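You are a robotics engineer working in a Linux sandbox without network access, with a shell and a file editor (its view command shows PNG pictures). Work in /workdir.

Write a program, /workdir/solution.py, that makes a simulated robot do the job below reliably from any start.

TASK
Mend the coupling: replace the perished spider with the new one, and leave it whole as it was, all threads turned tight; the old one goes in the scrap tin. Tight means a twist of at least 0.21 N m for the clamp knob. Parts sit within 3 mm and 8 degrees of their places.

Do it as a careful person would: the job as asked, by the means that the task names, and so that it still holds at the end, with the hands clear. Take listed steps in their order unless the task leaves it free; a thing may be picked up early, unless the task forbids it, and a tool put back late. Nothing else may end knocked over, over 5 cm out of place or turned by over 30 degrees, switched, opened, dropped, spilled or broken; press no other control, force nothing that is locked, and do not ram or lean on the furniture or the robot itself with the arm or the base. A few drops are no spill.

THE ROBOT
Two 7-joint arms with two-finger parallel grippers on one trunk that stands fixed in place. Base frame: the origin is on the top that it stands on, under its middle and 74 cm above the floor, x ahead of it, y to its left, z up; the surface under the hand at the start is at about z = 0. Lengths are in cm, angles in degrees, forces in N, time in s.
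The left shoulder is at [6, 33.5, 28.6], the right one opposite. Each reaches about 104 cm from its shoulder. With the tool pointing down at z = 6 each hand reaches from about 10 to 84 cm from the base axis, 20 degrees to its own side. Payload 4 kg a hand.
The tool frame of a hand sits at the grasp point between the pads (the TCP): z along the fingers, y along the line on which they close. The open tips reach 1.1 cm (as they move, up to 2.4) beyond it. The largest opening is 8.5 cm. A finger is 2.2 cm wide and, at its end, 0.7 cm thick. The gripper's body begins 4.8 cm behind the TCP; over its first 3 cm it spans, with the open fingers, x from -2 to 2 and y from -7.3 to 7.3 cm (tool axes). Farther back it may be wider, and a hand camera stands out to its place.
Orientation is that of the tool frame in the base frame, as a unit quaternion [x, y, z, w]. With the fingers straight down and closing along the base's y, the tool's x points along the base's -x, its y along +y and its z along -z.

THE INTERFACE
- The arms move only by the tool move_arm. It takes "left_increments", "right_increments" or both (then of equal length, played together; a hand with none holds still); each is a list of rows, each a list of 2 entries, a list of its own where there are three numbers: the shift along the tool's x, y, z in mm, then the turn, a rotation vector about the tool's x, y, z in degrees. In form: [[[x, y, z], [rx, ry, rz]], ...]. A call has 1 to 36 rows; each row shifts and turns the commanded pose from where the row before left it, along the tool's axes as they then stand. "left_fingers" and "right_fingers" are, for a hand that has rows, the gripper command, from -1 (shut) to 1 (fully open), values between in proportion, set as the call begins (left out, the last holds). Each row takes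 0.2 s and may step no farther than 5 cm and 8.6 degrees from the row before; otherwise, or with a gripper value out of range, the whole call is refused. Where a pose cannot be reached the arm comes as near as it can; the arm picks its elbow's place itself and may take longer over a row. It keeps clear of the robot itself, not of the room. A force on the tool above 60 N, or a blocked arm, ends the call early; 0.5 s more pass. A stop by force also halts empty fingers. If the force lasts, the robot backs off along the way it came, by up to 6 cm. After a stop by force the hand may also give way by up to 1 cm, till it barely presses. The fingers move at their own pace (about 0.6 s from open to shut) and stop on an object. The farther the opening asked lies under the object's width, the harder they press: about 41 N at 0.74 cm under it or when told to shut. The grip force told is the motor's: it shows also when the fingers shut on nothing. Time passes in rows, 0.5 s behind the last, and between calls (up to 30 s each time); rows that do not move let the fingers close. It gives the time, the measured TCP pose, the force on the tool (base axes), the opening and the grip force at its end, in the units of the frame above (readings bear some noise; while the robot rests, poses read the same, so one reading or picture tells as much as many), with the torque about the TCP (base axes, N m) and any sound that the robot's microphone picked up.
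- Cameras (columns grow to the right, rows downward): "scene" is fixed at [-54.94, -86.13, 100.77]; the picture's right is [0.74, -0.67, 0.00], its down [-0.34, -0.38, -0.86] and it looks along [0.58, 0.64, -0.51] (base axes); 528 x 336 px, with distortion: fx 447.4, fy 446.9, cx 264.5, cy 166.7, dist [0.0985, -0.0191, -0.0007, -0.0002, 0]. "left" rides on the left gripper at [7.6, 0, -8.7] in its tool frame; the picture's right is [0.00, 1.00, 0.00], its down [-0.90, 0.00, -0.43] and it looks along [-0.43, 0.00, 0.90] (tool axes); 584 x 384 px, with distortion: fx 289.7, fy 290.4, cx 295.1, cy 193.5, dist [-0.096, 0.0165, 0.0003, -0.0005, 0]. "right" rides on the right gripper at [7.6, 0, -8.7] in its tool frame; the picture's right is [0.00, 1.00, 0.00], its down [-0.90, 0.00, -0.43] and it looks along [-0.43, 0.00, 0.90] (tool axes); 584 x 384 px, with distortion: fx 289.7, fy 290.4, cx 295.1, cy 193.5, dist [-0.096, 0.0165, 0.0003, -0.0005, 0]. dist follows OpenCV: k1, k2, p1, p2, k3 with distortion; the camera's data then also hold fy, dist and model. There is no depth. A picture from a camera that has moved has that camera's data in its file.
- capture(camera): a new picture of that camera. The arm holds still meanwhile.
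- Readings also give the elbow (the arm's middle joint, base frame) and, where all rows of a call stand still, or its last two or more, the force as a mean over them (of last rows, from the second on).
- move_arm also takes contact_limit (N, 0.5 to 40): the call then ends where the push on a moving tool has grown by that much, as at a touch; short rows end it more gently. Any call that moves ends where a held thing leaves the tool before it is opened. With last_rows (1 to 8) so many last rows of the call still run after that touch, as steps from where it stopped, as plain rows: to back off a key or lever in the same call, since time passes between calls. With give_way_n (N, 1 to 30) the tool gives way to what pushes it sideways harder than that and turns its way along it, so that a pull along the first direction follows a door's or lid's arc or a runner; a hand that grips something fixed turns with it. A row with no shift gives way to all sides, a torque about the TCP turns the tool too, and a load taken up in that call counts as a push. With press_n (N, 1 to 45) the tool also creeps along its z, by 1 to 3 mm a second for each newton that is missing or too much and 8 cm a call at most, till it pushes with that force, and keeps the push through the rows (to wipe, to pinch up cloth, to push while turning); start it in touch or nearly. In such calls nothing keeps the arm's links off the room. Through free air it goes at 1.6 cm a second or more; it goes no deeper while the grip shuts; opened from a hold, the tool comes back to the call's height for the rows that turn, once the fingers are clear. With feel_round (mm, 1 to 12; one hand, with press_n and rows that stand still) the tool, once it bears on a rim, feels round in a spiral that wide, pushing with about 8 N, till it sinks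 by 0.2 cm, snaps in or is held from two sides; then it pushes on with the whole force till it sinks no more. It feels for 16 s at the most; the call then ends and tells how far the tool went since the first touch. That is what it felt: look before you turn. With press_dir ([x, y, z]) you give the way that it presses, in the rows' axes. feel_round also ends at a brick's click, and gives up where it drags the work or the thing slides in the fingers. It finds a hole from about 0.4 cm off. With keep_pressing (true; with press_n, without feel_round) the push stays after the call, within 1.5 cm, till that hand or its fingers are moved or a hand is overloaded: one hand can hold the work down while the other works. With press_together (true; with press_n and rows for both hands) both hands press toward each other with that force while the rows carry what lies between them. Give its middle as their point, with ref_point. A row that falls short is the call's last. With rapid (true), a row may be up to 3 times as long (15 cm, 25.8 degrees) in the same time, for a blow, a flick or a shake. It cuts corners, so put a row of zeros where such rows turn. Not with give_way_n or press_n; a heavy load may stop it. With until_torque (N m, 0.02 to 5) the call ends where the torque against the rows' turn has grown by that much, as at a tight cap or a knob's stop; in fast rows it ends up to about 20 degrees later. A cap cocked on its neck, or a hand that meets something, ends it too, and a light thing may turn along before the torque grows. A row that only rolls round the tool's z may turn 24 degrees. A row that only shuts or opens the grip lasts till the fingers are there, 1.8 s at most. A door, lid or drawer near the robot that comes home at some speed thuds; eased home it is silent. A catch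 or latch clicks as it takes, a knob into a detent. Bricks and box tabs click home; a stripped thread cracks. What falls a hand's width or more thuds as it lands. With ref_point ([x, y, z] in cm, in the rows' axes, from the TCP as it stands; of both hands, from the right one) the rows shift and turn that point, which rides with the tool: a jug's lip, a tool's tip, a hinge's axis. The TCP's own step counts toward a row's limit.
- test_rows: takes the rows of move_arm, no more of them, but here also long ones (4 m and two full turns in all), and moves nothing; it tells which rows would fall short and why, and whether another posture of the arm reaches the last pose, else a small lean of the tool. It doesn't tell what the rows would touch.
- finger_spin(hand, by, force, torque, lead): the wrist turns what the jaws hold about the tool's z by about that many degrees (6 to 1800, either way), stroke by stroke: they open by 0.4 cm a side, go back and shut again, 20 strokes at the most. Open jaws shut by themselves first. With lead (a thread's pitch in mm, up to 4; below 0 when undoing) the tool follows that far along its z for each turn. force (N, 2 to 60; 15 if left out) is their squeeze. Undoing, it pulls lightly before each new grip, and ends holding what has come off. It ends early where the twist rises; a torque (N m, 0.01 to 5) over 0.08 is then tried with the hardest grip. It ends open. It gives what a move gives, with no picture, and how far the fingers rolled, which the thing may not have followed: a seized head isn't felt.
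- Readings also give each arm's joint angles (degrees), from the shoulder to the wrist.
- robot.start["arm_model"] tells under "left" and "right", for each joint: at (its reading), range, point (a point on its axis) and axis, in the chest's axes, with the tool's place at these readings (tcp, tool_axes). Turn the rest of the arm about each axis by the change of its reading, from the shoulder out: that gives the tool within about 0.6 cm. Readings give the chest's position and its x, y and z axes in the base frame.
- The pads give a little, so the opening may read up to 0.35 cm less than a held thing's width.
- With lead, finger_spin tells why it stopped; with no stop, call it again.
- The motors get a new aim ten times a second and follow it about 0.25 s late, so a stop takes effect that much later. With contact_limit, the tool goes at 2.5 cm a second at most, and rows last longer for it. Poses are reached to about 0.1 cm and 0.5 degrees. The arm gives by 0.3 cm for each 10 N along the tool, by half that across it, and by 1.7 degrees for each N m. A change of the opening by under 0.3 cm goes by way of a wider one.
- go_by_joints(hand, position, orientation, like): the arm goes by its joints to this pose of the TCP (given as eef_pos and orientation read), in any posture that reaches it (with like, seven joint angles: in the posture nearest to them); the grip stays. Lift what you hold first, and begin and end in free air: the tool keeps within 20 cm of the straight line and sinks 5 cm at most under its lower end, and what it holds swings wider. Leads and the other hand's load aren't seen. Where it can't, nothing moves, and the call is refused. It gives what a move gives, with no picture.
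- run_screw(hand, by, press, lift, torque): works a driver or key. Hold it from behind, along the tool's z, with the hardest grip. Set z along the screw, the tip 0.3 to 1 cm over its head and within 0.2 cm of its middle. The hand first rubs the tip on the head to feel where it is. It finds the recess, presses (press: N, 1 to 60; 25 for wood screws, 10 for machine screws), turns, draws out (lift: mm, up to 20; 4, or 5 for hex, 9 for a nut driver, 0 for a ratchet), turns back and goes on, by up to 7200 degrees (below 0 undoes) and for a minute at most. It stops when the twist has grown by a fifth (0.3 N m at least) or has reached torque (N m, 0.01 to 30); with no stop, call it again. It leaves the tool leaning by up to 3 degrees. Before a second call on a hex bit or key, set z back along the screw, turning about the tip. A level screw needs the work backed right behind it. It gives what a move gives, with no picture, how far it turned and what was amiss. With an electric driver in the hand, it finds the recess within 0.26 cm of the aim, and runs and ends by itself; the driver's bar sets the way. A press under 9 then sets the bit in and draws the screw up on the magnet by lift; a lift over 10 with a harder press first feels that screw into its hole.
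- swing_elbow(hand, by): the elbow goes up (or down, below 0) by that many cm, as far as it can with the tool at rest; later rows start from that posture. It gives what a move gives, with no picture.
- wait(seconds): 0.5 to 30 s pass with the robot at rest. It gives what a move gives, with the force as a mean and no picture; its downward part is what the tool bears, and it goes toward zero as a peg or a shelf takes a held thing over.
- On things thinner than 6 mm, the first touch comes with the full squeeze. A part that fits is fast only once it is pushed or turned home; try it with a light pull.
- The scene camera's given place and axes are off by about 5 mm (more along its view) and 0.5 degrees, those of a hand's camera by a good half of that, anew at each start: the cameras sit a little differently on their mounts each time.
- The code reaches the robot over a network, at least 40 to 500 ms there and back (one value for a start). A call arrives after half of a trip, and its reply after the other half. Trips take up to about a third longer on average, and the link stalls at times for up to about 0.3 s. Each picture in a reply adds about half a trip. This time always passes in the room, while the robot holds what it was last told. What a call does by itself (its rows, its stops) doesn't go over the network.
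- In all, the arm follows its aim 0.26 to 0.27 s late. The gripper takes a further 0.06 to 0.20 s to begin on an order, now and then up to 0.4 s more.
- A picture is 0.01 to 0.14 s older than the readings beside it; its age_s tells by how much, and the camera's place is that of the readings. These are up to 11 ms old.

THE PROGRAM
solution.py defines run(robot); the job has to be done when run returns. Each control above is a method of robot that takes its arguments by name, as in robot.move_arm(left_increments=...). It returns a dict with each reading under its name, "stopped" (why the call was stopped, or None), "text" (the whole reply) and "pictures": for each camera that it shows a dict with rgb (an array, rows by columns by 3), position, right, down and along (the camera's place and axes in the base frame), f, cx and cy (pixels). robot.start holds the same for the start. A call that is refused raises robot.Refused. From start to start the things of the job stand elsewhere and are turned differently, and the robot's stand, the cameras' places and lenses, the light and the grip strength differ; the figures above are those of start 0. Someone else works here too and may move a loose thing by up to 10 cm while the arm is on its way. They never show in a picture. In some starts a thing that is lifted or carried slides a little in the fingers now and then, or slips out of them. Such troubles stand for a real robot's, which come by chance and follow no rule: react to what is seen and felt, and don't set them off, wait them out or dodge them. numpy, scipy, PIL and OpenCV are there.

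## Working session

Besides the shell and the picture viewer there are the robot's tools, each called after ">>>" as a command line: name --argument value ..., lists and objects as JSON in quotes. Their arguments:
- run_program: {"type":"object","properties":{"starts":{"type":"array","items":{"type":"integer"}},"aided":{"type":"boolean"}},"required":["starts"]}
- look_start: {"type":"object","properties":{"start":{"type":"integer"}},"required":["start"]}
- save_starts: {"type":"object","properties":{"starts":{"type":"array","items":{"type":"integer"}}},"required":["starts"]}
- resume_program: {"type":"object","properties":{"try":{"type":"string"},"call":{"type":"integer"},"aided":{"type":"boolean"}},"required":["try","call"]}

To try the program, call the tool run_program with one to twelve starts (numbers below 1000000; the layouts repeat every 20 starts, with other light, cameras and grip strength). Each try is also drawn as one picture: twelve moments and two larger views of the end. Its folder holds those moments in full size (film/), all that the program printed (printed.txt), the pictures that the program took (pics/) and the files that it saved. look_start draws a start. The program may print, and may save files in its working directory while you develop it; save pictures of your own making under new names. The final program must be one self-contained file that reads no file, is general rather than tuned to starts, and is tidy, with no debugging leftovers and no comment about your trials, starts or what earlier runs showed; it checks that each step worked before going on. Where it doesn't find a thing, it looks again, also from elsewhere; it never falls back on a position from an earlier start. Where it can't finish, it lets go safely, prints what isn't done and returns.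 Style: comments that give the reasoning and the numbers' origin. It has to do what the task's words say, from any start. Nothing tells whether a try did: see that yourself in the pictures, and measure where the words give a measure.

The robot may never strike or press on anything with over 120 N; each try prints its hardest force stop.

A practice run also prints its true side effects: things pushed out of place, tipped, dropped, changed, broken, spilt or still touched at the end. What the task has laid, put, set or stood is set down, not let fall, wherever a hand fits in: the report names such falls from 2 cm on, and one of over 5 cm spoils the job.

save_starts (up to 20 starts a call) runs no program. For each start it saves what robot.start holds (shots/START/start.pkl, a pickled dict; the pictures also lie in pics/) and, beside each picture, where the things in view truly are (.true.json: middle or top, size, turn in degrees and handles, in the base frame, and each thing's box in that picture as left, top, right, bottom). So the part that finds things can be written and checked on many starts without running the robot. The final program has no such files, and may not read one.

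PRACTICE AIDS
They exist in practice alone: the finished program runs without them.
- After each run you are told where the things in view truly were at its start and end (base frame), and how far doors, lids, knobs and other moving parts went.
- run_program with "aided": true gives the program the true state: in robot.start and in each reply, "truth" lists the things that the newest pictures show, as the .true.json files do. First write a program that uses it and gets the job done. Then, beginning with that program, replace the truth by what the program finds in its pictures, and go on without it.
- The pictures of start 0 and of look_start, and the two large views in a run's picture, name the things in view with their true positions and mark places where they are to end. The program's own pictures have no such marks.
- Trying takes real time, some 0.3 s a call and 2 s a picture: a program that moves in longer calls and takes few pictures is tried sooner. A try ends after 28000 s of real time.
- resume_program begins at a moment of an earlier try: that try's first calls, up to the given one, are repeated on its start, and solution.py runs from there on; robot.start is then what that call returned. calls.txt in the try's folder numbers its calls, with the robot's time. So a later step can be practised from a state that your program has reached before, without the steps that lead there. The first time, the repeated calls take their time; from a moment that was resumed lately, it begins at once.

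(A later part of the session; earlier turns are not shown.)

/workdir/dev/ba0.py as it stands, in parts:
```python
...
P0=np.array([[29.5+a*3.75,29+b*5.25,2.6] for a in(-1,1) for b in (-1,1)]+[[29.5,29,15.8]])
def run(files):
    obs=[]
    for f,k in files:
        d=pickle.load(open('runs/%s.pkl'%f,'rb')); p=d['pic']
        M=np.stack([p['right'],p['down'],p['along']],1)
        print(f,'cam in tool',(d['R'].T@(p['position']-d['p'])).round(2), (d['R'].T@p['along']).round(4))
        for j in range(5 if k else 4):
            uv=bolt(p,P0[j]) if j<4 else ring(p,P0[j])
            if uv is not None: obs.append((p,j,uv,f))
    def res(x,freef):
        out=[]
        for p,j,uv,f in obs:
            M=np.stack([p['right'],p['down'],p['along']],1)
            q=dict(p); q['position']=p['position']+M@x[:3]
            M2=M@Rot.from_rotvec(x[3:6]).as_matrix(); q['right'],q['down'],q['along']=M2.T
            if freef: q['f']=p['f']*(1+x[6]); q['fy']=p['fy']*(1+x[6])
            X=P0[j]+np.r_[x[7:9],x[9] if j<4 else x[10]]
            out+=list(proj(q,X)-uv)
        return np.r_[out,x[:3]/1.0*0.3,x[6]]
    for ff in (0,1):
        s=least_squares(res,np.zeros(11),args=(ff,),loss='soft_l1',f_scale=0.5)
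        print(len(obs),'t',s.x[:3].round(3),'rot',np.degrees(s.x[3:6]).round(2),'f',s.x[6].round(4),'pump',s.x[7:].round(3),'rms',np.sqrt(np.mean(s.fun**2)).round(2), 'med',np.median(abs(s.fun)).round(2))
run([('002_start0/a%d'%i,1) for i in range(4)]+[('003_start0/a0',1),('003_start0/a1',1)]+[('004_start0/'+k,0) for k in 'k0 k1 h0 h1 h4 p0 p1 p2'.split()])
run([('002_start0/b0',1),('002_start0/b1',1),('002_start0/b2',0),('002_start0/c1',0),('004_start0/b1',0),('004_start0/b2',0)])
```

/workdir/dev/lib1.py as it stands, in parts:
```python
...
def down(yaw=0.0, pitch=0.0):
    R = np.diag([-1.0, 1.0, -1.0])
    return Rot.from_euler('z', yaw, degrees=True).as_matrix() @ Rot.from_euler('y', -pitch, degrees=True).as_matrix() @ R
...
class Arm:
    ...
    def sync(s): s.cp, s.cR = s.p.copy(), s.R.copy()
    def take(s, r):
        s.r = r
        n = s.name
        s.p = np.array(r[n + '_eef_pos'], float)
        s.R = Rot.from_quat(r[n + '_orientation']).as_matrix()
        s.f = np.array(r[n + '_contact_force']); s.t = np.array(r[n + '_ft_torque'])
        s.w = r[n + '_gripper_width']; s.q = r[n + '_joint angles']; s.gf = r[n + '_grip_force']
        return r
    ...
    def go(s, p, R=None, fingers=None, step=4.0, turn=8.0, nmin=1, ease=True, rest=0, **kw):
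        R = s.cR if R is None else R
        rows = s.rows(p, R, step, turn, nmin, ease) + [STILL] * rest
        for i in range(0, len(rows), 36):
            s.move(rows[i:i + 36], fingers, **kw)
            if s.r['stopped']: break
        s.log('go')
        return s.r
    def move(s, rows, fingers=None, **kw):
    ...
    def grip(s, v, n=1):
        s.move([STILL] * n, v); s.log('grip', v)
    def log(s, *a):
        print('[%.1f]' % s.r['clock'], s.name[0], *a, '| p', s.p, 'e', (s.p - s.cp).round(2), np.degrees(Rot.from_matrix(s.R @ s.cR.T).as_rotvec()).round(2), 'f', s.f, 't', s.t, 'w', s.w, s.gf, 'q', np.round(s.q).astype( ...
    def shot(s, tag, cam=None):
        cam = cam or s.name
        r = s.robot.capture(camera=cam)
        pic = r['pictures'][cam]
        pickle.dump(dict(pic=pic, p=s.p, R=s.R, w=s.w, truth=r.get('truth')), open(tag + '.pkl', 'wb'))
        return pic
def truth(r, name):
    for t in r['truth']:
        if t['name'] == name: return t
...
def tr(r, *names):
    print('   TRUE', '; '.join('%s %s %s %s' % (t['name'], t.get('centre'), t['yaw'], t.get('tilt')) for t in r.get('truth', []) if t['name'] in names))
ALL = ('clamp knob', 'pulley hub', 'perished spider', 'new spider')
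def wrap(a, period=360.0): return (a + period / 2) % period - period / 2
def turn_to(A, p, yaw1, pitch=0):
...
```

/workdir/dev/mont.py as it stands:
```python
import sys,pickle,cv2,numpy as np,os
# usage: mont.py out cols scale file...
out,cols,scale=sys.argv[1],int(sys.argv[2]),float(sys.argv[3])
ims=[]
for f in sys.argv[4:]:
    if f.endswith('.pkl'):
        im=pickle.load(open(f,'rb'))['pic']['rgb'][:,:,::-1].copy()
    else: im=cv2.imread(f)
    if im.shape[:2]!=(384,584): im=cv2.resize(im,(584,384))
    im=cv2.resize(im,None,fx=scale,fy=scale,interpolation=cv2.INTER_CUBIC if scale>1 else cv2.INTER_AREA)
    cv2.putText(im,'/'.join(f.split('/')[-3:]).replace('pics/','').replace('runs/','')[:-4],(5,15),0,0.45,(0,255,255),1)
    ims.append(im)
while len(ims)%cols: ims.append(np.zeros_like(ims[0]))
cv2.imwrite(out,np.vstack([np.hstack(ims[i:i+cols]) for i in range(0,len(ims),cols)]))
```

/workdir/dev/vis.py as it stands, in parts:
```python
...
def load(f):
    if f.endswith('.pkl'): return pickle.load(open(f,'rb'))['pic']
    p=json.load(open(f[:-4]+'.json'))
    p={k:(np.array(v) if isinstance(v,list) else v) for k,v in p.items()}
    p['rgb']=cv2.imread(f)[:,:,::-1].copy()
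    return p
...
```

```bash
cd /workdir && python3 dev/mont.py tmp/a.png 4 0.75 $(for s in 6 8 13 19; do echo runs/006_start$s/{s0,c1,c3,c5}.pkl; done)
python3 - <<'EOF'
s=open('/workdir/dev/ba0.py').read()
s=s[:s.index("run([('002")]
s=s.replace("        print(f,'cam in tool',(d['R'].T@(p['position']-d['p'])).round(2), (d['R'].T@p['along']).round(4))\n","        cc.append(np.r_[d['R'].T@(p['position']-d['p']), d['R'].T@p['along']])\n").replace("    obs=[]\n","    obs=[];cc=[]\n").replace("    def res(x","    print('cam in tool',np.mean(cc,0).round(3),np.std(cc,0).round(4))\n    def res(x")
s+='''
B=P0.copy()
for st in [4,5,6,8,10,13,14,19]:
    k=truth=[t for t in pickle.load(open('runs/006_start%d/s0.pkl'%st,'rb'))['truth'] if t['name']=='clamp knob'][0]['centre']
    P0[:]=B+[k[0]-29.5,k[1]-29,0]
    print('==',st)
    run([('006_start%d/c%d'%(st,i),1) for i in range(7)]+[('006_start%d/s1'%st,1)])
'''
open('/workdir/dev/ba1.py','w').write(s)
EOF
python3 dev/ba1.py
```

```text
== 4
cam in tool [ 7.645e+00  1.200e-02 -8.607e+00 -4.300e-01  1.000e-03  9.030e-01] [0.029  0.0383 0.0092 0.0008 0.0006 0.0004]
31 t [ 0.149 -0.419  0.072] rot [ 0.25 -0.04  0.2 ] f -0.0 pump [ 0.044  0.009  0.062 -0.019] rms 0.31 med 0.15
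31 t [ 0.149 -0.437  0.149] rot [ 0.21 -0.04  0.21] f -0.0031 pump [ 0.045  0.009  0.071 -0.04 ] rms 0.31 med 0.15
== 5
cam in tool [ 7.655e+00 -2.000e-03 -8.589e+00 -4.310e-01 -1.000e-03  9.020e-01] [0.0228 0.0482 0.0168 0.0008 0.0015 0.0004]
31 t [ 0.205 -0.051  0.251] rot [-0.01  0.35  0.05] f 0.0 pump [ 0.006  0.032 -0.04  -0.093] rms 0.35 med 0.2
31 t [ 0.205 -0.052  0.255] rot [-0.01  0.35  0.05] f -0.0002 pump [ 0.007  0.032 -0.04  -0.094] rms 0.35 med 0.2
== 6
cam in tool [ 7.615e+00  5.000e-03 -8.622e+00 -4.300e-01  0.000e+00  9.030e-01] [0.0342 0.0253 0.0135 0.0011 0.0008 0.0005]
31 t [ 0.316 -0.146 -0.157] rot [-0.05 -0.29 -0.19] f 0.0 pump [-0.028 -0.003 -0.032 -0.075] rms 0.28 med 0.18
31 t [ 0.317 -0.139 -0.191] rot [-0.04 -0.29 -0.19] f 0.0014 pump [-0.028 -0.003 -0.037 -0.067] rms 0.28 med 0.18
== 8
cam in tool [ 7.635e+00  3.000e-03 -8.586e+00 -4.310e-01  0.000e+00  9.030e-01] [0.0171 0.0288 0.0172 0.0008 0.0004 0.0004]
31 t [-0.108  0.03  -0.643] rot [ 0.35 -0.08  0.02] f 0.0 pump [-0.003  0.011  0.046 -0.002] rms 2.2 med 0.21
31 t [-0.109 -0.002 -0.494] rot [ 0.28 -0.08  0.03] f -0.0061 pump [-0.001  0.011  0.065 -0.038] rms 2.19 med 0.25
== 10
cam in tool [ 7.626e+00  1.400e-02 -8.628e+00 -4.310e-01  1.000e-03  9.030e-01] [0.0221 0.0276 0.0172 0.0015 0.0011 0.0007]
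31 t [-0.039  0.002 -0.045] rot [-0.   -0.01  0.13] f 0.0 pump [ 0.003 -0.068  0.074 -0.021] rms 2.54 med 0.21
31 t [-0.039 -0.039  0.153] rot [-0.09 -0.01  0.15] f -0.0083 pump [ 0.006 -0.067  0.1   -0.07 ] rms 2.53 med 0.21
== 13
cam in tool [ 7.616  0.015 -8.635 -0.43  -0.     0.903] [0.0352 0.0293 0.0217 0.0008 0.0012 0.0004]
31 t [0.428 0.072 0.264] rot [ 0.16 -0.18 -0.09] f -0.0 pump [-0.039 -0.048  0.16   0.038] rms 0.3 med 0.18
31 t [0.427 0.036 0.44 ] rot [ 0.08 -0.18 -0.07] f -0.0073 pump [-0.037 -0.048  0.184 -0.005] rms 0.29 med 0.16
== 14
cam in tool [ 7.623e+00  2.000e-03 -8.604e+00 -4.300e-01  1.000e-03  9.030e-01] [0.0246 0.017  0.0115 0.0016 0.0017 0.0008]
32 t [ 0.136  0.043 -0.498] rot [ 0.02 -0.04 -0.12] f -0.0 pump [ 0.018 -0.036  0.033  0.006] rms 0.31 med 0.18
32 t [ 0.135  0.008 -0.323] rot [-0.06 -0.05 -0.11] f -0.0073 pump [ 0.02  -0.035  0.055 -0.036] rms 0.3 med 0.16
== 19
cam in tool [ 7.615 -0.014 -8.624 -0.43  -0.     0.903] [0.0317 0.0342 0.0227 0.0013 0.0017 0.0006]
32 t [0.215 0.127 0.043] rot [ 0.15  0.27 -0.09] f -0.0 pump [-0.018  0.02   0.092  0.018] rms 0.26 med 0.16
32 t [0.215 0.115 0.096] rot [ 0.12  0.27 -0.09] f -0.0022 pump [-0.017  0.02   0.099  0.005] rms 0.26 med 0.16
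```

View /workdir/tmp/a.png

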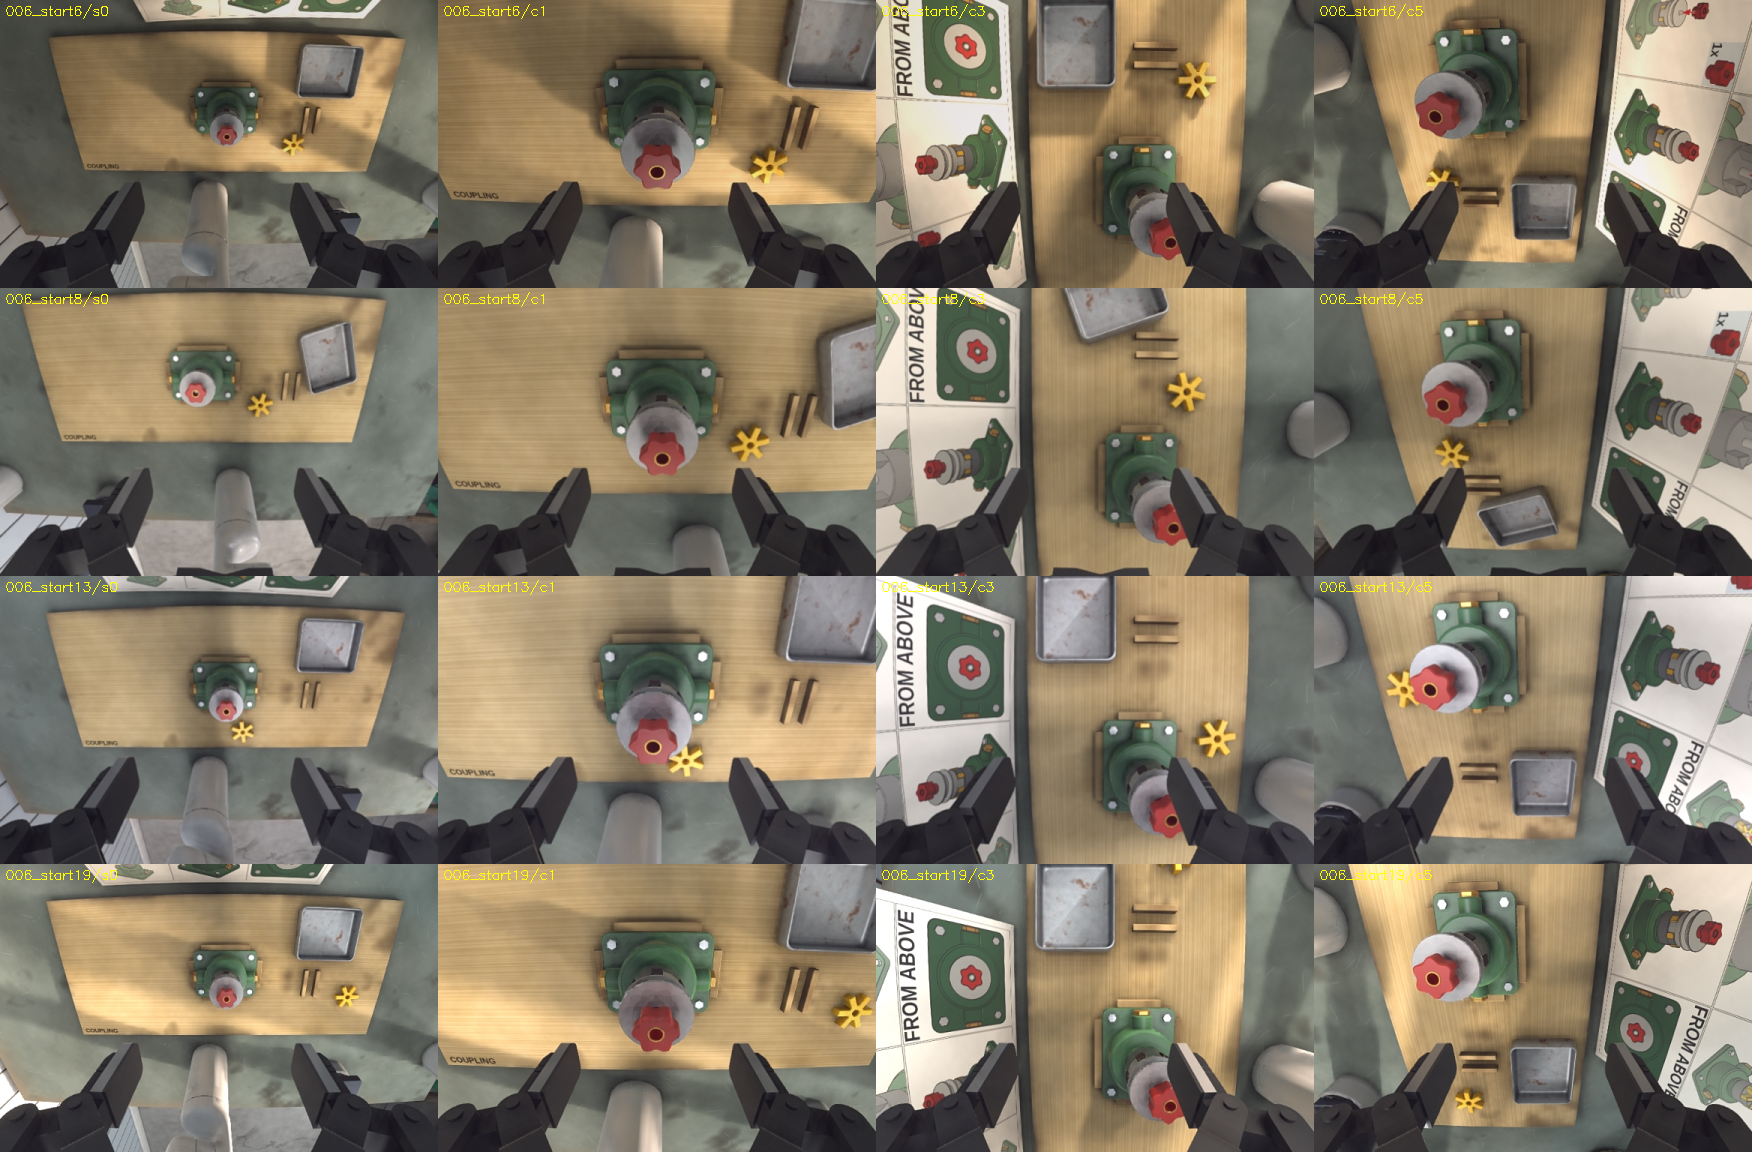

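```bash
cd /workdir && python3 - <<'EOF'
s=open('/workdir/dev/ba1.py').read()
s=s.replace("def run(files):","def run(files,mode):").replace("    def res(x","""    if mode:
        for f,k in files:
            d=pickle.load(open('runs/%s.pkl'%f,'rb'))
            for o in obs:
                if o[3]==f and 'done' not in o[0]:
                    p=o[0]; p['done']=1
                    p['position']=d['p']+d['R']@[7.63,0,-8.61]; a=np.radians(25.47)
                    p['right']=d['R']@[0,1,0]; p['down']=d['R']@[-np.cos(a),0,-np.sin(a)]; p['along']=d['R']@[-np.sin(a),0,np.cos(a)]
    def res(x""").replace("for ff in (0,1)","for ff in (0,)").replace("    print('cam in tool'","    #print('cam in tool'")
s=s.replace("    run([('006_start%d/c%d'%(st,i),1) for i in range(7)]+[('006_start%d/s1'%st,1)])","    for m in (0,1): run([('006_start%d/c%d'%(st,i),1) for i in (0,1,2,4,5,6)]+[('006_start%d/s1'%st,1)],m)\n    run([('006_start%d/c%da'%(st,i),1) for i in (0,1,2,4,5,6)]+[('006_start%d/s1'%st,1)],0)")
exec(s)
EOF
python3 - <<'EOF'
s=open('/workdir/dev/lib1.py').read()
s=s.replace("STILL =","""import builtins
_LOG = open('log.txt', 'w')
def print(*a): builtins.print(*a, file=_LOG, flush=True)
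STILL =""",1)
open('/workdir/dev/lib1.py','w').write(s)
EOF
cat > dev/e5.py <<'EOF'
def roll(A, deg, lead=0.0, per=24.0, **kw):
    n = int(math.ceil(abs(deg) / per))
    A.move([[[0, 0, lead * deg / 360 / n], [0, 0, deg / n]]] * n, **kw)
    A.log('roll', deg)
def settle(A, p, R):
    A.go(p, R)
    for i in range(2):
        e = A.p - p
        if np.linalg.norm(e) < 0.04: break
        A.go(A.cp - e, R)
def width(w): return w / 8.52 * 2 - 1
def run(robot):
    k = np.array(truth(robot.start, 'clamp knob')['centre'])
    side = 1 if k[1] > 0 else -1
    A = Arm(robot, 'left' if side > 0 else 'right'); B = Arm(robot, 'right' if side > 0 else 'left')
    def S(): tr(robot.capture(camera='scene'), *ALL)
    turn_to(B, [35, -side * 30, 38], -180)
    turn_to(A, [k[0], k[1], 26], -330)
    A.grip(width(4.6))
    settle(A, np.array([k[0], k[1], 16.3]), down(-330))
    A.shot('k0')
    A.grip(-1); A.shot('k1')
    for i in range(6): roll(A, -2)
    roll(A, -48); S()
    A.grip(width(2.5)); 
    roll(A, -240, 1.25); S(); A.shot('k2')
    for i in range(7):
        A.move([[[0, 0, -0.7], [0, 0, 0]], STILL, STILL]); A.log('pull')
        A.move([[[0, 0, 0.7], [0, 0, 0]]]); A.log('back')
        if i == 6: break
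        A.grip(width(4.0))
        roll(A, 300)
        A.grip(width([2.5, 2.3, 2.1, -1, 2.5, 2.5][i]) if i != 3 else -1)
        roll(A, -300, 1.25); S()
    A.shot('k3')
EOF
cat dev/lib1.py dev/e5.py > solution.py
```

```text
== 4
27 t [ 0.137 -0.42  -0.001] rot [0.18 0.02 0.17] f -0.0 pump [0.04  0.    0.103 0.022] rms 0.28 med 0.16
27 t [ 0.154 -0.424 -0.024] rot [0.14 0.03 0.16] f 0.0 pump [-0.006  0.002  0.127  0.044] rms 0.33 med 0.2
27 t [ 0.134 -0.421 -0.017] rot [0.16 0.02 0.17] f -0.0 pump [ 0.038 -0.002  0.113  0.039] rms 0.26 med 0.17
== 5
27 t [ 0.198 -0.079  0.221] rot [-0.08  0.42 -0.07] f 0.0 pump [ 0.013  0.018 -0.054 -0.096] rms 0.32 med 0.19
27 t [ 0.206 -0.023  0.108] rot [-0.13  0.32  0.05] f 0.0 pump [-0.015 -0.005  0.085  0.058] rms 0.28 med 0.18
27 t [ 0.201 -0.056  0.204] rot [-0.05  0.41 -0.01] f -0.0 pump [ 0.012  0.015 -0.033 -0.076] rms 0.33 med 0.23
== 6
27 t [ 0.311 -0.183 -0.229] rot [-0.18 -0.23 -0.28] f 0.0 pump [-0.028 -0.013 -0.006 -0.069] rms 0.23 med 0.11
27 t [ 0.304 -0.091 -0.362] rot [-0.12 -0.2  -0.28] f 0.0 pump [-0.001  0.003  0.163  0.108] rms 0.27 med 0.17
27 t [ 0.287 -0.176 -0.212] rot [-0.15 -0.18 -0.26] f -0.0 pump [-0.026 -0.016 -0.017 -0.082] rms 0.22 med 0.12
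== 8
27 t [-0.12   0.023 -0.745] rot [ 0.25 -0.02 -0.02] f -0.0 pump [-0.008  0.002  0.1    0.047] rms 2.29 med 0.24
27 t [-0.095  0.055 -0.88 ] rot [ 0.16 -0.06 -0.03] f -0.0 pump [-0.034 -0.016  0.269  0.205] rms 2.29 med 0.25
27 t [-0.099  0.01  -0.756] rot [ 0.22 -0.07 -0.01] f -0.0 pump [-0.008  0.     0.112  0.04 ] rms 2.28 med 0.21
== 10
27 t [-0.055 -0.006 -0.089] rot [-0.05  0.07  0.07] f -0.0 pump [ 0.003 -0.075  0.093 -0.013] rms 2.67 med 0.21
27 t [-0.071  0.009 -0.153] rot [-0.13  0.17 -0.02] f -0.0 pump [-0.009 -0.03   0.14   0.027] rms 2.64 med 0.2
27 t [-0.048 -0.006 -0.062] rot [-0.03  0.07  0.02] f -0.0 pump [ 0.006 -0.078  0.071 -0.034] rms 2.67 med 0.25
== 13
27 t [0.419 0.072 0.25 ] rot [ 0.15 -0.14 -0.11] f -0.0 pump [-0.039 -0.052  0.161  0.048] rms 0.31 med 0.16
27 t [0.409 0.066 0.243] rot [ 0.14 -0.11 -0.03] f -0.0 pump [ 0.001 -0.008  0.12   0.005] rms 0.29 med 0.2
27 t [0.423 0.068 0.245] rot [ 0.14 -0.15 -0.09] f -0.0 pump [-0.038 -0.054  0.16   0.058] rms 0.3 med 0.13
== 14
28 t [ 0.138  0.028 -0.587] rot [-0.09 -0.04 -0.12] f 0.0 pump [ 0.012 -0.041  0.097  0.043] rms 0.3 med 0.16
28 t [ 0.133  0.081 -0.608] rot [-0.01 -0.01 -0.14] f -0.0 pump [-0.037 -0.023  0.136  0.093] rms 0.28 med 0.16
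27 t [ 0.14   0.019 -0.576] rot [-0.1  -0.03 -0.16] f 0.0 pump [ 0.017 -0.045  0.09   0.03 ] rms 0.31 med 0.19
== 19
28 t [ 0.204  0.116 -0.027] rot [ 0.06  0.33 -0.15] f -0.0 pump [-0.02   0.012  0.122  0.047] rms 0.23 med 0.17
28 t [ 0.204  0.151 -0.085] rot [ 0.07  0.28 -0.05] f 0.0 pump [-0.007 -0.016  0.152  0.082] rms 0.24 med 0.15
28 t [ 0.23   0.17  -0.095] rot [ 0.1   0.23 -0.02] f 0.0 pump [-0.022  0.004  0.209  0.14 ] rms 0.31 med 0.18
```

>>> run_program --starts '[0,8]' --aided true

```text
start 0: the program ran to its end; ended at 127 s after 68 calls; force stops 0; side effects: cpl knob is still touched; picture: runs/007_start0/film.png
truly, at the start (base frame, cm): new spider middle [21.8, 7.4, 2.1], turned 24.0 degrees; pulley hub middle [29.5, 29.0, 11.3], turned -90.0 degrees; clamp knob middle [29.5, 29.0, 14.6], turned -90.0 degrees; perished spider middle [29.5, 29.0, 9.9], turned -90.0 degrees; cpl scrap top [38.0, 9.0, 1.8], turned -90.0 degrees; lid middle [62.5, -8.0, 17.3], turned -90.0 degrees; spray can middle [62.5, -8.0, 8.9], turned -90.0 degrees; scrap tin middle [38.0, 9.0, 2.8], turned -90.0 degrees; coupling leaflet middle [56.7, 23.5, 13.3], turned -91.0 degrees; oil pump middle [29.5, 29.0, 7.8], turned -90.0 degrees; coupling board middle [29.5, 29.0, 1.3], turned -90.0 degrees; ear defenders middle [56.5, -24.0, 4.1], turned -110.0 degrees
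truly, at the end (base frame, cm): new spider middle [21.8, 7.4, 2.1], turned 24.0 degrees; pulley hub middle [29.5, 29.0, 11.4], turned -90.0 degrees; clamp knob middle [29.5, 29.0, 15.3], turned -146.0 degrees; perished spider middle [29.5, 29.0, 9.9], turned -90.0 degrees; cpl scrap top [38.0, 9.0, 1.8], turned -90.0 degrees; oil pump middle [29.5, 29.0, 7.8], turned -90.0 degrees; coupling board middle [29.5, 29.0, 1.3], turned -90.0 degrees; scrap tin middle [38.0, 9.0, 2.8], turned -90.0 degrees; coupling leaflet middle [56.7, 23.5, 13.3], turned -91.0 degrees; ear defenders middle [56.5, -24.0, 4.1], turned -110.0 degrees; lid middle [62.5, -8.0, 17.3], turned -90.0 degrees

start 8: the program ran to its end; ended at 114 s after 67 calls; force stops 0; side effects: cpl knob is still touched; picture: runs/007_start8/film.png
truly, at the start (base frame, cm): new spider middle [28.5, -38.2, 2.1], turned 76.0 degrees; pulley hub middle [34.5, -26.0, 11.3], turned -90.0 degrees; clamp knob middle [34.5, -26.0, 14.6], turned -90.0 degrees; perished spider middle [34.5, -26.0, 9.9], turned -90.0 degrees; cpl scrap top [38.5, -51.1, 1.8], turned 19.0 degrees; scrap tin middle [38.5, -51.1, 2.8], turned 19.0 degrees; oil pump middle [34.5, -26.0, 7.8], turned -90.0 degrees; coupling leaflet middle [61.9, -29.5, 13.3], turned -91.0 degrees; lid middle [67.5, -63.0, 17.3], turned -90.0 degrees; coupling board middle [34.5, -26.0, 1.3], turned -90.0 degrees
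truly, at the end (base frame, cm): new spider middle [28.5, -38.2, 2.1], turned 76.0 degrees; pulley hub middle [34.5, -26.1, 11.4], turned -90.0 degrees; clamp knob middle [34.5, -26.1, 15.3], turned -150.0 degrees; perished spider middle [34.5, -26.1, 9.9], turned -90.0 degrees; cpl scrap top [38.5, -51.1, 1.8], turned 19.0 degrees; oil pump middle [34.5, -26.1, 7.8], turned -90.0 degrees; coupling board middle [34.5, -26.0, 1.3], turned -90.0 degrees; coupling leaflet middle [61.9, -29.5, 13.3], turned -91.0 degrees; scrap tin middle [38.5, -51.1, 2.8], turned 19.0 degrees; flask cup middle [66.5, 32.0, 23.2], turned -90.0 degrees; vacuum flask middle [66.5, 32.0, 12.7], turned -90.0 degrees
```

```bash
cd /workdir; cut -c1-170 runs/007*start0/log.txt | sed 's/new spider[^;]*;//; s/; perished.*//; s/pulley hub[^;]*;//' | tail -n +5; tail -12 runs/007*start8/log.txt | cut -c1-170
```

```text
[18.5] l grip 0.07981220657277 | p [29.47 29.06 26.17] e [-0.03  0.06  0.17] [ 0.11  0.03 -0.09] f [-0.1  0.4  0.6] t [-0.02 -0.04 -0.02] w 4.64 0.2 q [ 14  -7   4 122   
[20.2] l go | p [29.52 28.92 16.34] e [ 0.02 -0.08  0.04] [0.11 0.03 0.02] f [ 0.1 -0.5  0.4] t [ 0.03 -0.05 -0.02] w 4.64 0.0 q [ 14   4   4 134   0  42 141] 
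[21.2] l go | p [29.62 28.98 16.37] e [ 0.14 -0.1   0.11] [ 0.03 -0.11  0.02] f [ 0.8 -0.2  0.2] t [ 0.01 -0.04  0.01] w 4.64 0.0 q [ 14   4   5 134   0  42 141] 
[22.0] l go | p [29.4  29.1  16.34] e [0.04 0.   0.15] [0.   0.   0.02] f [-0.5  0.2  0.3] t [ 0.04  0.02 -0.04] w 4.64 0.0 q [ 14   3   5 134   0  42 141] 
[23.4] l grip -1 | p [29.48 28.98 16.39] e [ 0.12 -0.12  0.2 ] [-0.16 -0.28 -0.09] f [ 2.1 -3.9 -0.4] t [-0.04 -0.02  0.  ] w 3.08 40.4 q [ 14   3   5 134  -1  42 142] 
[24.4] l roll -2 | p [29.48 28.98 16.39] e [ 0.12 -0.12  0.2 ] [-0.16 -0.28 -0.31] f [ 2.6 -3.3 -0.2] t [-0.16 -0.13 -0.08] w 3.08 41.0 q [ 14   3   5 134  -1  42 140] 
[25.2] l roll -2 | p [29.48 28.98 16.39] e [ 0.12 -0.12  0.2 ] [-0.15 -0.29 -0.06] f [ 1.6 -4.4  0.9] t [-0.16 -0.11 -0.08] w 3.08 40.9 q [ 14   3   5 134  -1  42 138] 
[26.1] l roll -2 | p [29.48 28.98 16.39] e [ 0.12 -0.12  0.2 ] [-0.15 -0.29 -0.11] f [ 2.2 -3.3  0. ] t [-0.14 -0.13 -0.09] w 3.08 40.8 q [ 14   3   5 134  -1  42 136] 
[26.9] l roll -2 | p [29.48 28.99 16.39] e [ 0.12 -0.11  0.2 ] [-0.14 -0.29 -0.3 ] f [ 2.3 -4.3  0.5] t [-0.14 -0.14 -0.07] w 3.08 40.6 q [ 14   3   5 134   0  42 134] 
[27.7] l roll -2 | p [29.48 28.99 16.39] e [ 0.12 -0.11  0.2 ] [-0.14 -0.29 -0.01] f [ 0.6 -4.7  1.6] t [-0.14 -0.12 -0.1 ] w 3.08 40.4 q [ 14   3   5 134   0  42 131] 
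[28.6] l roll -2 | p [29.48 28.99 16.39] e [ 0.12 -0.11  0.2 ] [-0.13 -0.3  -0.06] f [ 1.5 -3.6  2.3] t [-0.14 -0.15 -0.07] w 3.08 41.2 q [ 14   3   5 134   0  42 130] 
[30.1] l roll -48 | p [29.49 28.99 16.41] e [ 0.13 -0.11  0.22] [-0.32 -0.16  0.16] f [ 2.9 -5.7  0.7] t [-0.06 -0.05  0.03] w 3.08 41.3 q [ 16   3   7 134  -1  42  82] 
   TRUE   clamp knob [29.5, 29.0, 14.6] -30.0 0
[32.0] l grip -0.41314553990610325 | p [29.49 28.99 16.4 ] e [ 0.13 -0.11  0.21] [-0.32 -0.16  0.16] f [-0.1 -0.2  0.2] t [-0.01  0.    0.02] w 3.08 25.2 q [ 16   3   7 1
[36.0] l roll -240 | p [29.49 29.02 16.47] e [ 0.13 -0.08  0.2 ] [-0.06 -0.22  0.09] f [ 1.1 -2.4 -0.4] t [ 0.06 -0.18 -0.04] w 3.08 25.2 q [ 80  40 109 136 -42  67 -96] 
   TRUE   clamp knob [29.5, 29.0, 14.7] -150.0 0
[37.6] l pull | p [29.49 29.02 16.47] e [ 0.13 -0.08  0.13] [-0.09 -0.33  0.34] f [ 1.9 -2.6  0. ] t [ 0.01 -0.01 -0.02] w 3.08 25.1 q [ 80  40 110 136 -42  67 -96] 
[38.4] l back | p [29.48 29.02 16.47] e [ 0.12 -0.08  0.2 ] [-0.09 -0.33  0.34] f [ 1.4 -3.  -1.1] t [ 0.05 -0.04 -0.01] w 3.08 25.2 q [ 80  40 110 136 -42  67 -96] 
[39.8] l grip -0.06103286384976525 | p [29.42 29.08 16.47] e [ 0.06 -0.02  0.2 ] [ 0.22 -0.06 -0.02] f [ 0.9 -0.4  0.7] t [ 0.02 -0.05  0.  ] w 4.04 0.0 q [ 80  40 110 13
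[44.8] l roll 300 | p [29.39 29.13 16.49] e [0.03 0.03 0.22] [-0.19 -0.17 -0.09] f [-0.8  0.2 -0.5] t [-0.01  0.    0.01] w 4.04 0.1 q [-26   5 -37 133   5  42 136] 
[46.0] l grip -0.41314553990610325 | p [29.49 29.03 16.51] e [ 0.13 -0.07  0.24] [-0.19 -0.17 -0.09] f [ 1.7 -2.8  0.2] t [-0.17 -0.16  0.04] w 3.07 23.4 q [-26   5 -37 1
[51.0] l roll -300 | p [29.5  29.01 16.62] e [ 0.14 -0.09  0.24] [-0.12 -0.44 -0.13] f [ 3.1 -2.9  0. ] t [-0.12 -0.07 -0.02] w 3.07 23.9 q [ 81  37 108 136 -40  64 -98] 
   TRUE   clamp knob [29.5, 29.0, 14.8] 151.0 0
[52.4] l pull | p [29.5  29.02 16.62] e [ 0.14 -0.08  0.17] [-0.12 -0.44 -0.13] f [ 3.3 -3.3  0.1] t [-0.11 -0.04 -0.02] w 3.07 23.9 q [ 81  37 108 136 -40  64 -98] 
[53.2] l back | p [29.5  29.01 16.62] e [ 0.14 -0.09  0.24] [-0.12 -0.44 -0.13] f [ 5.5 -2.5  0.5] t [-0.17 -0.09 -0.05] w 3.07 23.5 q [ 81  37 108 136 -40  64 -98] 
[54.7] l grip -0.06103286384976525 | p [29.5  29.01 16.61] e [ 0.14 -0.09  0.23] [-0.12 -0.44 -0.13] f [-0.2 -0.4 -0.5] t [-0.02 -0.01  0.03] w 3.96 0.0 q [ 81  37 108 13
[59.7] l roll 300 | p [29.33 29.09 16.6 ] e [-0.03 -0.01  0.22] [-0.05 -0.25  0.13] f [ 0.4 -0.2 -0.2] t [-0.01 -0.01  0.01] w 3.96 0.1 q [-25   5 -36 133   4  43 136] 
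[60.7] l grip -0.460093896713615 | p [29.43 28.96 16.64] e [ 0.07 -0.14  0.26] [-0.16 -0.28  0.02] f [ 1.  -1.6  0.4] t [-0.22 -0.15  0.  ] w 3.09 32.5 q [-25   5 -36 133
[65.7] l roll -300 | p [29.42 29.05 16.73] e [ 0.06 -0.05  0.25] [ 0.08 -0.14 -0.02] f [ 3.  -1.3  3.2] t [ 0.01 -0.21 -0.04] w 3.09 32.2 q [ 81  38 109 136 -40  64 -99] 
   TRUE   clamp knob [29.5, 29.0, 14.9] 91.0 0
[67.1] l pull | p [29.42 29.05 16.73] e [ 0.06 -0.05  0.18] [ 0.08 -0.14 -0.02] f [ 1.8 -1.3 -0.3] t [ 0.03 -0.19 -0.02] w 3.09 32.3 q [ 81  38 108 136 -40  64 -99] 
[67.9] l back | p [29.42 29.05 16.73] e [ 0.06 -0.05  0.25] [ 0.11 -0.03 -0.02] f [ 2.2 -2.3 -0.1] t [ 0.02 -0.15 -0.05] w 3.09 31.8 q [ 81  38 108 136 -40  64 -99] 
[69.5] l grip -0.06103286384976525 | p [29.35 29.05 16.7 ] e [-0.01 -0.05  0.22] [ 0.11 -0.03 -0.02] f [-0.1  0.   0.1] t [0.02 0.   0.03] w 4.05 0.0 q [ 81  38 108 136 -
[74.6] l roll 300 | p [29.27 29.   16.72] e [-0.09 -0.1   0.24] [ 0.08  0.14 -0.2 ] f [ 0.2 -0.2 -1.3] t [ 0.02  0.02 -0.02] w 4.05 0.1 q [-19   4 -30 133   3  43 137] 
[75.6] l grip -0.5070422535211268 | p [29.31 28.95 16.83] e [-0.05 -0.15  0.35] [-0.14  0.08  0.02] f [ 0.7 -3.5  2.3] t [-0.04  0.01 -0.02] w 3.09 33.3 q [-19   4 -30 13
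[80.6] l roll -300 | p [29.33 29.12 16.89] e [-0.03  0.02  0.3 ] [ 0.    0.   -0.02] f [-4.4  1.6  4.9] t [ 0.01 -0.02  0.01] w 3.09 32.5 q [ 81  39 110 135 -40  66 -97] 
   TRUE   clamp knob [29.5, 29.0, 15.0] 31.0 0
[82.0] l pull | p [29.33 29.11 16.89] e [-0.03  0.01  0.23] [ 0.11 -0.03  0.34] f [-1.8  1.7  0.9] t [ 0.   -0.01  0.  ] w 3.09 33.2 q [ 81  39 110 135 -40  66 -97] 
[82.8] l back | p [29.33 29.12 16.89] e [-0.03  0.02  0.3 ] [-0.03 -0.11  0.34] f [-0.8 -0.9  4.5] t [ 0.04  0.02 -0.03] w 3.09 32.7 q [ 81  39 110 135 -40  66 -97] 
[83.9] l grip -0.06103286384976525 | p [29.3  29.11 16.79] e [-0.06  0.01  0.2 ] [-0.03 -0.11  0.34] f [ 0.2 -0.1  0.7] t [ 0.01 -0.01  0.01] w 4.04 0.1 q [ 81  39 110 13
[88.9] l roll 300 | p [29.35 29.09 16.79] e [-0.01 -0.01  0.2 ] [ 0.03 -0.11 -0.2 ] f [0.2 0.5 0.3] t [ 0.02  0.   -0.02] w 4.04 0.1 q [-17   4 -27 133   3  43 138] 
[90.3] l grip -1 | p [29.41 29.   16.91] e [ 0.05 -0.1   0.32] [-0.08 -0.14 -0.2 ] f [ 0.9 -3.2  0.7] t [-0.02 -0.03 -0.03] w 3.08 40.5 q [-17   4 -27 133   2  44 138] 
[95.3] l roll -300 | p [29.42 29.06 17.  ] e [ 0.06 -0.04  0.31] [-0.09 -0.33  0.09] f [ 1.1 -1.1 -0.2] t [-0.08 -0.13 -0.03] w 3.08 40.4 q [ 81  40 110 135 -41  67 -97] 
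   TRUE   clamp knob [29.5, 29.0, 15.1] -28.0 0
[96.7] l pull | p [29.42 29.06 17.  ] e [ 0.06 -0.04  0.24] [ 0.13 -0.39  0.09] f [ 3.3 -2.  -4.1] t [-0.04 -0.14 -0.03] w 3.08 40.2 q [ 81  40 111 135 -41  67 -97] 
[97.5] l back | p [29.42 29.06 17.  ] e [ 0.06 -0.04  0.31] [ 0.24 -0.42  0.09] f [ 1.6 -2.1 -0.2] t [ 0.03 -0.2  -0.01] w 3.08 40.6 q [ 81  40 111 135 -41  67 -97] 
[98.7] l grip -0.06103286384976525 | p [29.34 29.15 17.  ] e [-0.02  0.05  0.31] [-0.14 -0.08  0.09] f [-0.4  0.1 -0.2] t [-0.02  0.    0.02] w 4.04 0.0 q [ 81  39 110 13
[103.7] l roll 300 | p [29.33 29.12 16.94] e [-0.03  0.02  0.25] [-0.06  0.22 -0.09] f [ 0.2 -0.4 -0.2] t [0.03 0.06 0.02] w 4.04 0.1 q [-13   4 -23 133   2  44 139] 
[104.7] l grip -0.41314553990610325 | p [29.39 28.98 16.93] e [ 0.03 -0.12  0.24] [-0.22 -0.06 -0.2 ] f [ 0.1 -4.3 -0.7] t [0.01 0.01 0.  ] w 3.05 24.0 q [-13   4 -23 133
[109.8] l roll -300 | p [29.42 29.1  17.05] e [0.06 0.   0.26] [0.03 0.11 0.09] f [ 0.1 -1.3  0.6] t [ 0.05 -0.03  0.03] w 3.05 23.6 q [ 81  38 110 135 -40  66 -98] 
   TRUE   clamp knob [29.5, 29.0, 15.2] -87.0 0
[111.2] l pull | p [29.42 29.1  17.05] e [0.06 0.   0.19] [0.14 0.08 0.09] f [ 0.5  0.  -2. ] t [ 0.02  0.   -0.03] w 3.05 24.3 q [ 81  38 110 135 -40  66 -98] 
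[112.1] l back | p [29.42 29.1  17.05] e [0.06 0.   0.26] [0.14 0.08 0.09] f [-0.8 -0.8 -0.6] t [ 0.03 -0.02  0.  ] w 3.05 23.9 q [ 81  38 110 135 -40  66 -98] 
[113.1] l grip -0.06103286384976525 | p [29.43 29.1  17.05] e [0.07 0.   0.26] [0.14 0.08 0.09] f [-0.7 -0.7  0.2] t [0.   0.01 0.  ] w 4.04 0.0 q [ 81  38 110 135 -40  6
[118.1] l roll 300 | p [29.33 29.06 17.06] e [-0.03 -0.04  0.27] [-0.11 -0.03  0.02] f [-0.5  0.  -0.3] t [ 0.   -0.02  0.02] w 4.04 0.1 q [-12   3 -22 133   2  44 139] 
[119.2] l grip -0.41314553990610325 | p [29.39 29.   17.09] e [ 0.03 -0.1   0.3 ] [-0.19 -0.17  0.13] f [ 2.1 -2.  -1.5] t [-0.1  -0.1  -0.04] w 3.08 24.0 q [-12   3 -22 
[124.2] l roll -300 | p [29.37 29.09 17.19] e [ 0.01 -0.01  0.29] [ 0.05 -0.25  0.2 ] f [ 1.8 -2.8 -0.2] t [-0.1  -0.12 -0.07] w 3.08 23.7 q [ 81  39 110 135 -40  67 -98]
   TRUE   clamp knob [29.5, 29.0, 15.3] -147.0 0
[125.6] l pull | p [29.37 29.09 17.19] e [ 0.01 -0.01  0.22] [-0.09 -0.33  0.34] f [ 3.3 -1.3 -1.8] t [ 0.02 -0.01 -0.02] w 3.08 23.6 q [ 82  39 111 135 -40  66 -98] 
[126.4] l back | p [29.37 29.09 17.18] e [ 0.01 -0.01  0.28] [-0.2  -0.3   0.34] f [ 1.5 -4.2 -0.3] t [ 0.14 -0.06 -0.04] w 3.08 23.9 q [ 81  39 111 135 -40  67 -98] 
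[94.1] r grip -0.41314553990610325 | p [ 34.54 -26.01  17.07] e [0.06 0.02 0.16] [-0.08 -0.14  0.02] f [-0.8 -0.1 -0.2] t [ 0.03  0.01 -0.02] w 3.07 25.3 q [  78   36   9
[98.7] r roll -300 | p [ 34.54 -26.08  17.16] e [ 0.06 -0.05  0.15] [ 0.16 -0.28  0.2 ] f [-2.  -1.   0.6] t [-0.06 -0.06  0.03] w 3.07 24.7 q [-45  39 -88 124  45  63  8
   TRUE new spider [28.5, -38.2, 2.1] 76.0 0; pulley hub [34.5, -26.0, 11.4] -90.0 0; clamp knob [34.5, -26.0, 15.2] -90.0 0; perished spider [34.5, -26.0, 9.9] -90.0 0
[99.9] r pull | p [ 34.54 -26.09  17.16] e [ 0.06 -0.06  0.08] [ 0.33 -0.09 -0.02] f [-0.1  0.3 -4. ] t [-0.11 -0.03  0.  ] w 3.07 25.5 q [-45  39 -88 123  44  63  84] 
[100.7] r back | p [ 34.54 -26.08  17.16] e [ 0.06 -0.05  0.15] [ 0.22 -0.06 -0.02] f [ 2.1 -2.5 -1.4] t [-0.04 -0.08  0.01] w 3.07 25.8 q [-45  39 -88 124  44  63  84] 
[101.7] r grip -0.06103286384976525 | p [ 34.48 -26.03  17.15] e [0.   0.   0.14] [ 0.22 -0.06 -0.02] f [-0.9  0.3  0.1] t [0.   0.02 0.  ] w 3.97 0.1 q [-45  39 -88 124 
[106.2] r roll 300 | p [ 34.51 -25.98  17.16] e [0.03 0.05 0.15] [-0.16 -0.28 -0.45] f [-0.2  0.2 -0.9] t [ 0.02 -0.03 -0.02] w 3.97 0.0 q [  78   42  101  127  -44   69 
[107.4] r grip -0.41314553990610325 | p [ 34.44 -26.07  17.14] e [-0.04 -0.04  0.13] [0.22 0.06 0.02] f [-0.2  0.4  0.2] t [ 0.01  0.05 -0.02] w 3.1 25.9 q [  77   42  10
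[112.0] r roll -300 | p [ 34.43 -26.03  17.24] e [-0.05  0.    0.12] [ 0.22 -0.06  0.45] f [-5.4  3.5  0.4] t [-0.03  0.01 -0.02] w 3.1 25.1 q [-45  40 -89 124  45  64  8
   TRUE new spider [28.5, -38.2, 2.1] 76.0 0; pulley hub [34.5, -26.0, 11.4] -90.0 0; clamp knob [34.5, -26.0, 15.3] -150.0 0; perished spider [34.5, -26.0, 9.9] -90.0 0
[113.2] r pull | p [ 34.43 -26.03  17.24] e [-0.05  0.    0.05] [0.25 0.05 0.45] f [-2.3  4.1 -2.2] t [-0.11  0.06  0.  ] w 3.1 25.3 q [-46  40 -89 123  45  64  84] 
[114.0] r back | p [ 34.43 -26.03  17.24] e [-0.05  0.    0.12] [0.25 0.05 0.45] f [-3.3  3.2 -0.5] t [-0.08  0.14 -0.04] w 3.1 25.7 q [-45  40 -89 123  45  64  84] 
```

```bash
cd /workdir && cat > dev/e6.py <<'EOF'
def roll(A, deg, lead=0.0, per=24.0, **kw):
    n = int(math.ceil(abs(deg) / per))
    A.move([[[0, 0, lead * deg / 360 / n], [0, 0, deg / n]]] * n, **kw)
    A.log('roll', deg)
def settle(A, p, R, n=4, tol=0.045):
    p = np.array(p, float)
    A.go(p, R)
    for i in range(n):
        e = A.p - p; e[2] = 0
        if np.linalg.norm(e) < tol: break
        A.go(A.cp - 0.7 * e, R)
def width(w): return min(1, w / 8.52 * 2 - 1)
def run(robot):
    k = np.array(truth(robot.start, 'clamp knob')['centre'])
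    side = 1 if k[1] > 0 else -1
    A = Arm(robot, 'left' if side > 0 else 'right'); B = Arm(robot, 'right' if side > 0 else 'left')
    sh = np.array(robot.start['arm_model'][A.name]['point'][1])
    az = lambda x: math.degrees(math.atan2(x[1] - sh[1], x[0] - sh[0]))
    known = {}
    def T(name=None):
        for t in A.r['truth']: known[t['name']] = t
        tr(A.r, *ALL)
        return known.get(name)
    def shot(tag):
        A.shot(tag); A.take(robot.wait(seconds=0.5)); T()
    def P(xy, z): return np.array([xy[0], xy[1], z], float)
    def lower(z, lim=3):
        d = A.cp[2] - z
        A.go(P(A.cp, z), contact_limit=lim, nmin=int(d / 0.2) + 1, ease=False); T()
    turn_to(B, [35, -side * 30, 38], -180)
    turn_to(A, [35, side * 30, 38], -180); shot('s0')
    mid = az(k) - 180
    turn_to(A, P(k, 22), mid - 100); A.grip(width(4.4)); shot('k0')
    settle(A, P(k, 16.3), down(mid - 100))
    for i in range(14):
        A.grip(-1 if i == 0 else width(2.5))
        roll(A, -200, 1.25)
        if i >= 9:
            z0 = A.p[2]; c0 = A.cp.copy()
            A.go(A.cp + [0, 0, 0.5], contact_limit=6, nmin=5, ease=False); T()
            if not A.r['stopped']: break
            A.go(c0)
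        A.grip(width(4.2)); roll(A, 200)
    shot('k1')
    A.go(A.cp + [0, 0, 1.5])
    kp = k[:2] + [5, 14]; hp = k[:2] + [5, 23]
    turn_to(A, P(kp, 18.5), -180); T()
    A.go(P(kp, 5.2)); shot('k2'); lower(3.3); A.grip(width(4.6)); A.go(P(kp, 8)); shot('k3')
    A.go(P(kp, 20), fingers=width(7.2))
    k = np.array(T('pulley hub')['centre'])
    A.go(P(k, 18)); shot('h0')
    settle(A, P(k, 13.3), down(-180)); shot('h1'); A.grip(-1); shot('h2')
    A.go(P(A.cp, 19.2), step=1.5); shot('h3')
    A.go(P(hp, 19.2)); T(); A.go(P(hp, 6.4)); shot('h4'); lower(4.4); A.grip(width(7.2)); A.go(P(hp, 9)); shot('h5')
    A.go(P(hp, 20)); A.go(P(k, 18), down(-210), fingers=width(6.6)); shot('o0')
    k = np.array(T('oil pump')['centre'])
    settle(A, P(k, 11.6), down(-210)); shot('o1'); A.grip(width(4.8)); shot('o2')
    A.go(P(A.cp, 18), step=1.2); shot('o3')
    tin = np.array(T('scrap tin')['centre'])
    A.go(P(tin, 18)); shot('t0'); tin = np.array(T('scrap tin')['centre'])
    A.go(P(tin, 18)); A.go(P(tin, 5.4)); shot('t1'); lower(3.4); A.grip(width(6.4)); A.go(P(tin, 12)); shot('t2')
    A.go(P(tin, 20))
    A.go(P(k, 17)); shot('b0'); A.go(P(k, 20))
    sp = T('new spider')
    if np.linalg.norm(np.array(sp['centre'][:2]) - sh[:2]) < 24.5: return
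    for i in range(3):
        c = np.array(sp['centre']); y = az(c) - 180; y = y + wrap(sp['yaw'] - y, 60)
        A.go(P(c, A.cp[2]), down(y), fingers=width(6.8)); A.go(P(c, 8)); shot('n0_%d' % i)
        sp = T('new spider')
        if np.linalg.norm(np.array(sp['centre']) - c) < 0.2: break
    settle(A, P(c, 3.95), down(y)); shot('n1'); A.grip(width(4.7)); shot('n2')
    A.go(P(c, 18)); T()
    A.go(P(k, 18), down(-210)); shot('n3')
    k = np.array(T('oil pump')['centre'])
    def aim(name, z, R):
        o = np.array(T(name)['centre']) - A.p
        print('offset', o)
        settle(A, P(k - o, z), R)
    aim('new spider', 17.2, down(-210)); shot('n4')
    lower(11.4, 4); shot('n5'); A.grip(width(6.6)); A.go(P(A.cp, 17)); shot('n6'); A.go(P(A.cp, 20))
    c = np.array(T('pulley hub')['centre'])
    A.go(P(c, 20), down(-180), fingers=width(7.2)); A.go(P(c, 9)); shot('g0'); c = np.array(T('pulley hub')['centre'])
    settle(A, P(c, 5.4), down(-180)); A.grip(-1); A.go(P(c, 19.2)); T(); A.go(P(k, 19.2)); shot('g1')
    aim('pulley hub', 18.6, down(-180)); lower(12.8, 5); shot('g2'); A.grip(width(7.2)); A.go(P(A.cp, 18)); shot('g3'); A.go(P(A.cp, 20))
    c = np.array(T('clamp knob')['centre'])
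    A.go(P(c, 20), down(-180), fingers=width(4.6)); A.go(P(c, 8)); shot('j0'); c = np.array(T('clamp knob')['centre'])
    settle(A, P(c, 4.3), down(-180)); A.grip(width(2.5)); A.go(P(c, 18.5)); T()
    turn_to(A, P(k, 18.5), mid + 100); shot('j1')
    aim('clamp knob', 17.6, down(mid + 100)); lower(16.2, 4); shot('j2')
    for i in range(14):
        if i < 2:
            roll(A, 200, 0, per=12, press_n=4); A.sync()
        else: roll(A, 200, 1.25, until_torque=0.1)
        T()
        if A.r['stopped']: break
        if i < 2:
            c0 = A.cp.copy()
            A.go(A.cp + [0, 0, 0.4], contact_limit=6, nmin=4, ease=False); T(); A.go(c0)
        A.grip(width(4.2)); roll(A, -200); A.grip(width(2.5))
    shot('j3')
    A.grip(-1)
    for i in range(25):
        A.move([[[0, 0, 0], [0, 0, 3]]]); A.log('tight')
        if abs(A.t[2]) > 0.36: break
    T()
    A.grip(width(5)); A.go(P(A.cp, 21)); shot('j4')
EOF
cat dev/lib1.py dev/e6.py > solution.py
```

```text
(no output)
```

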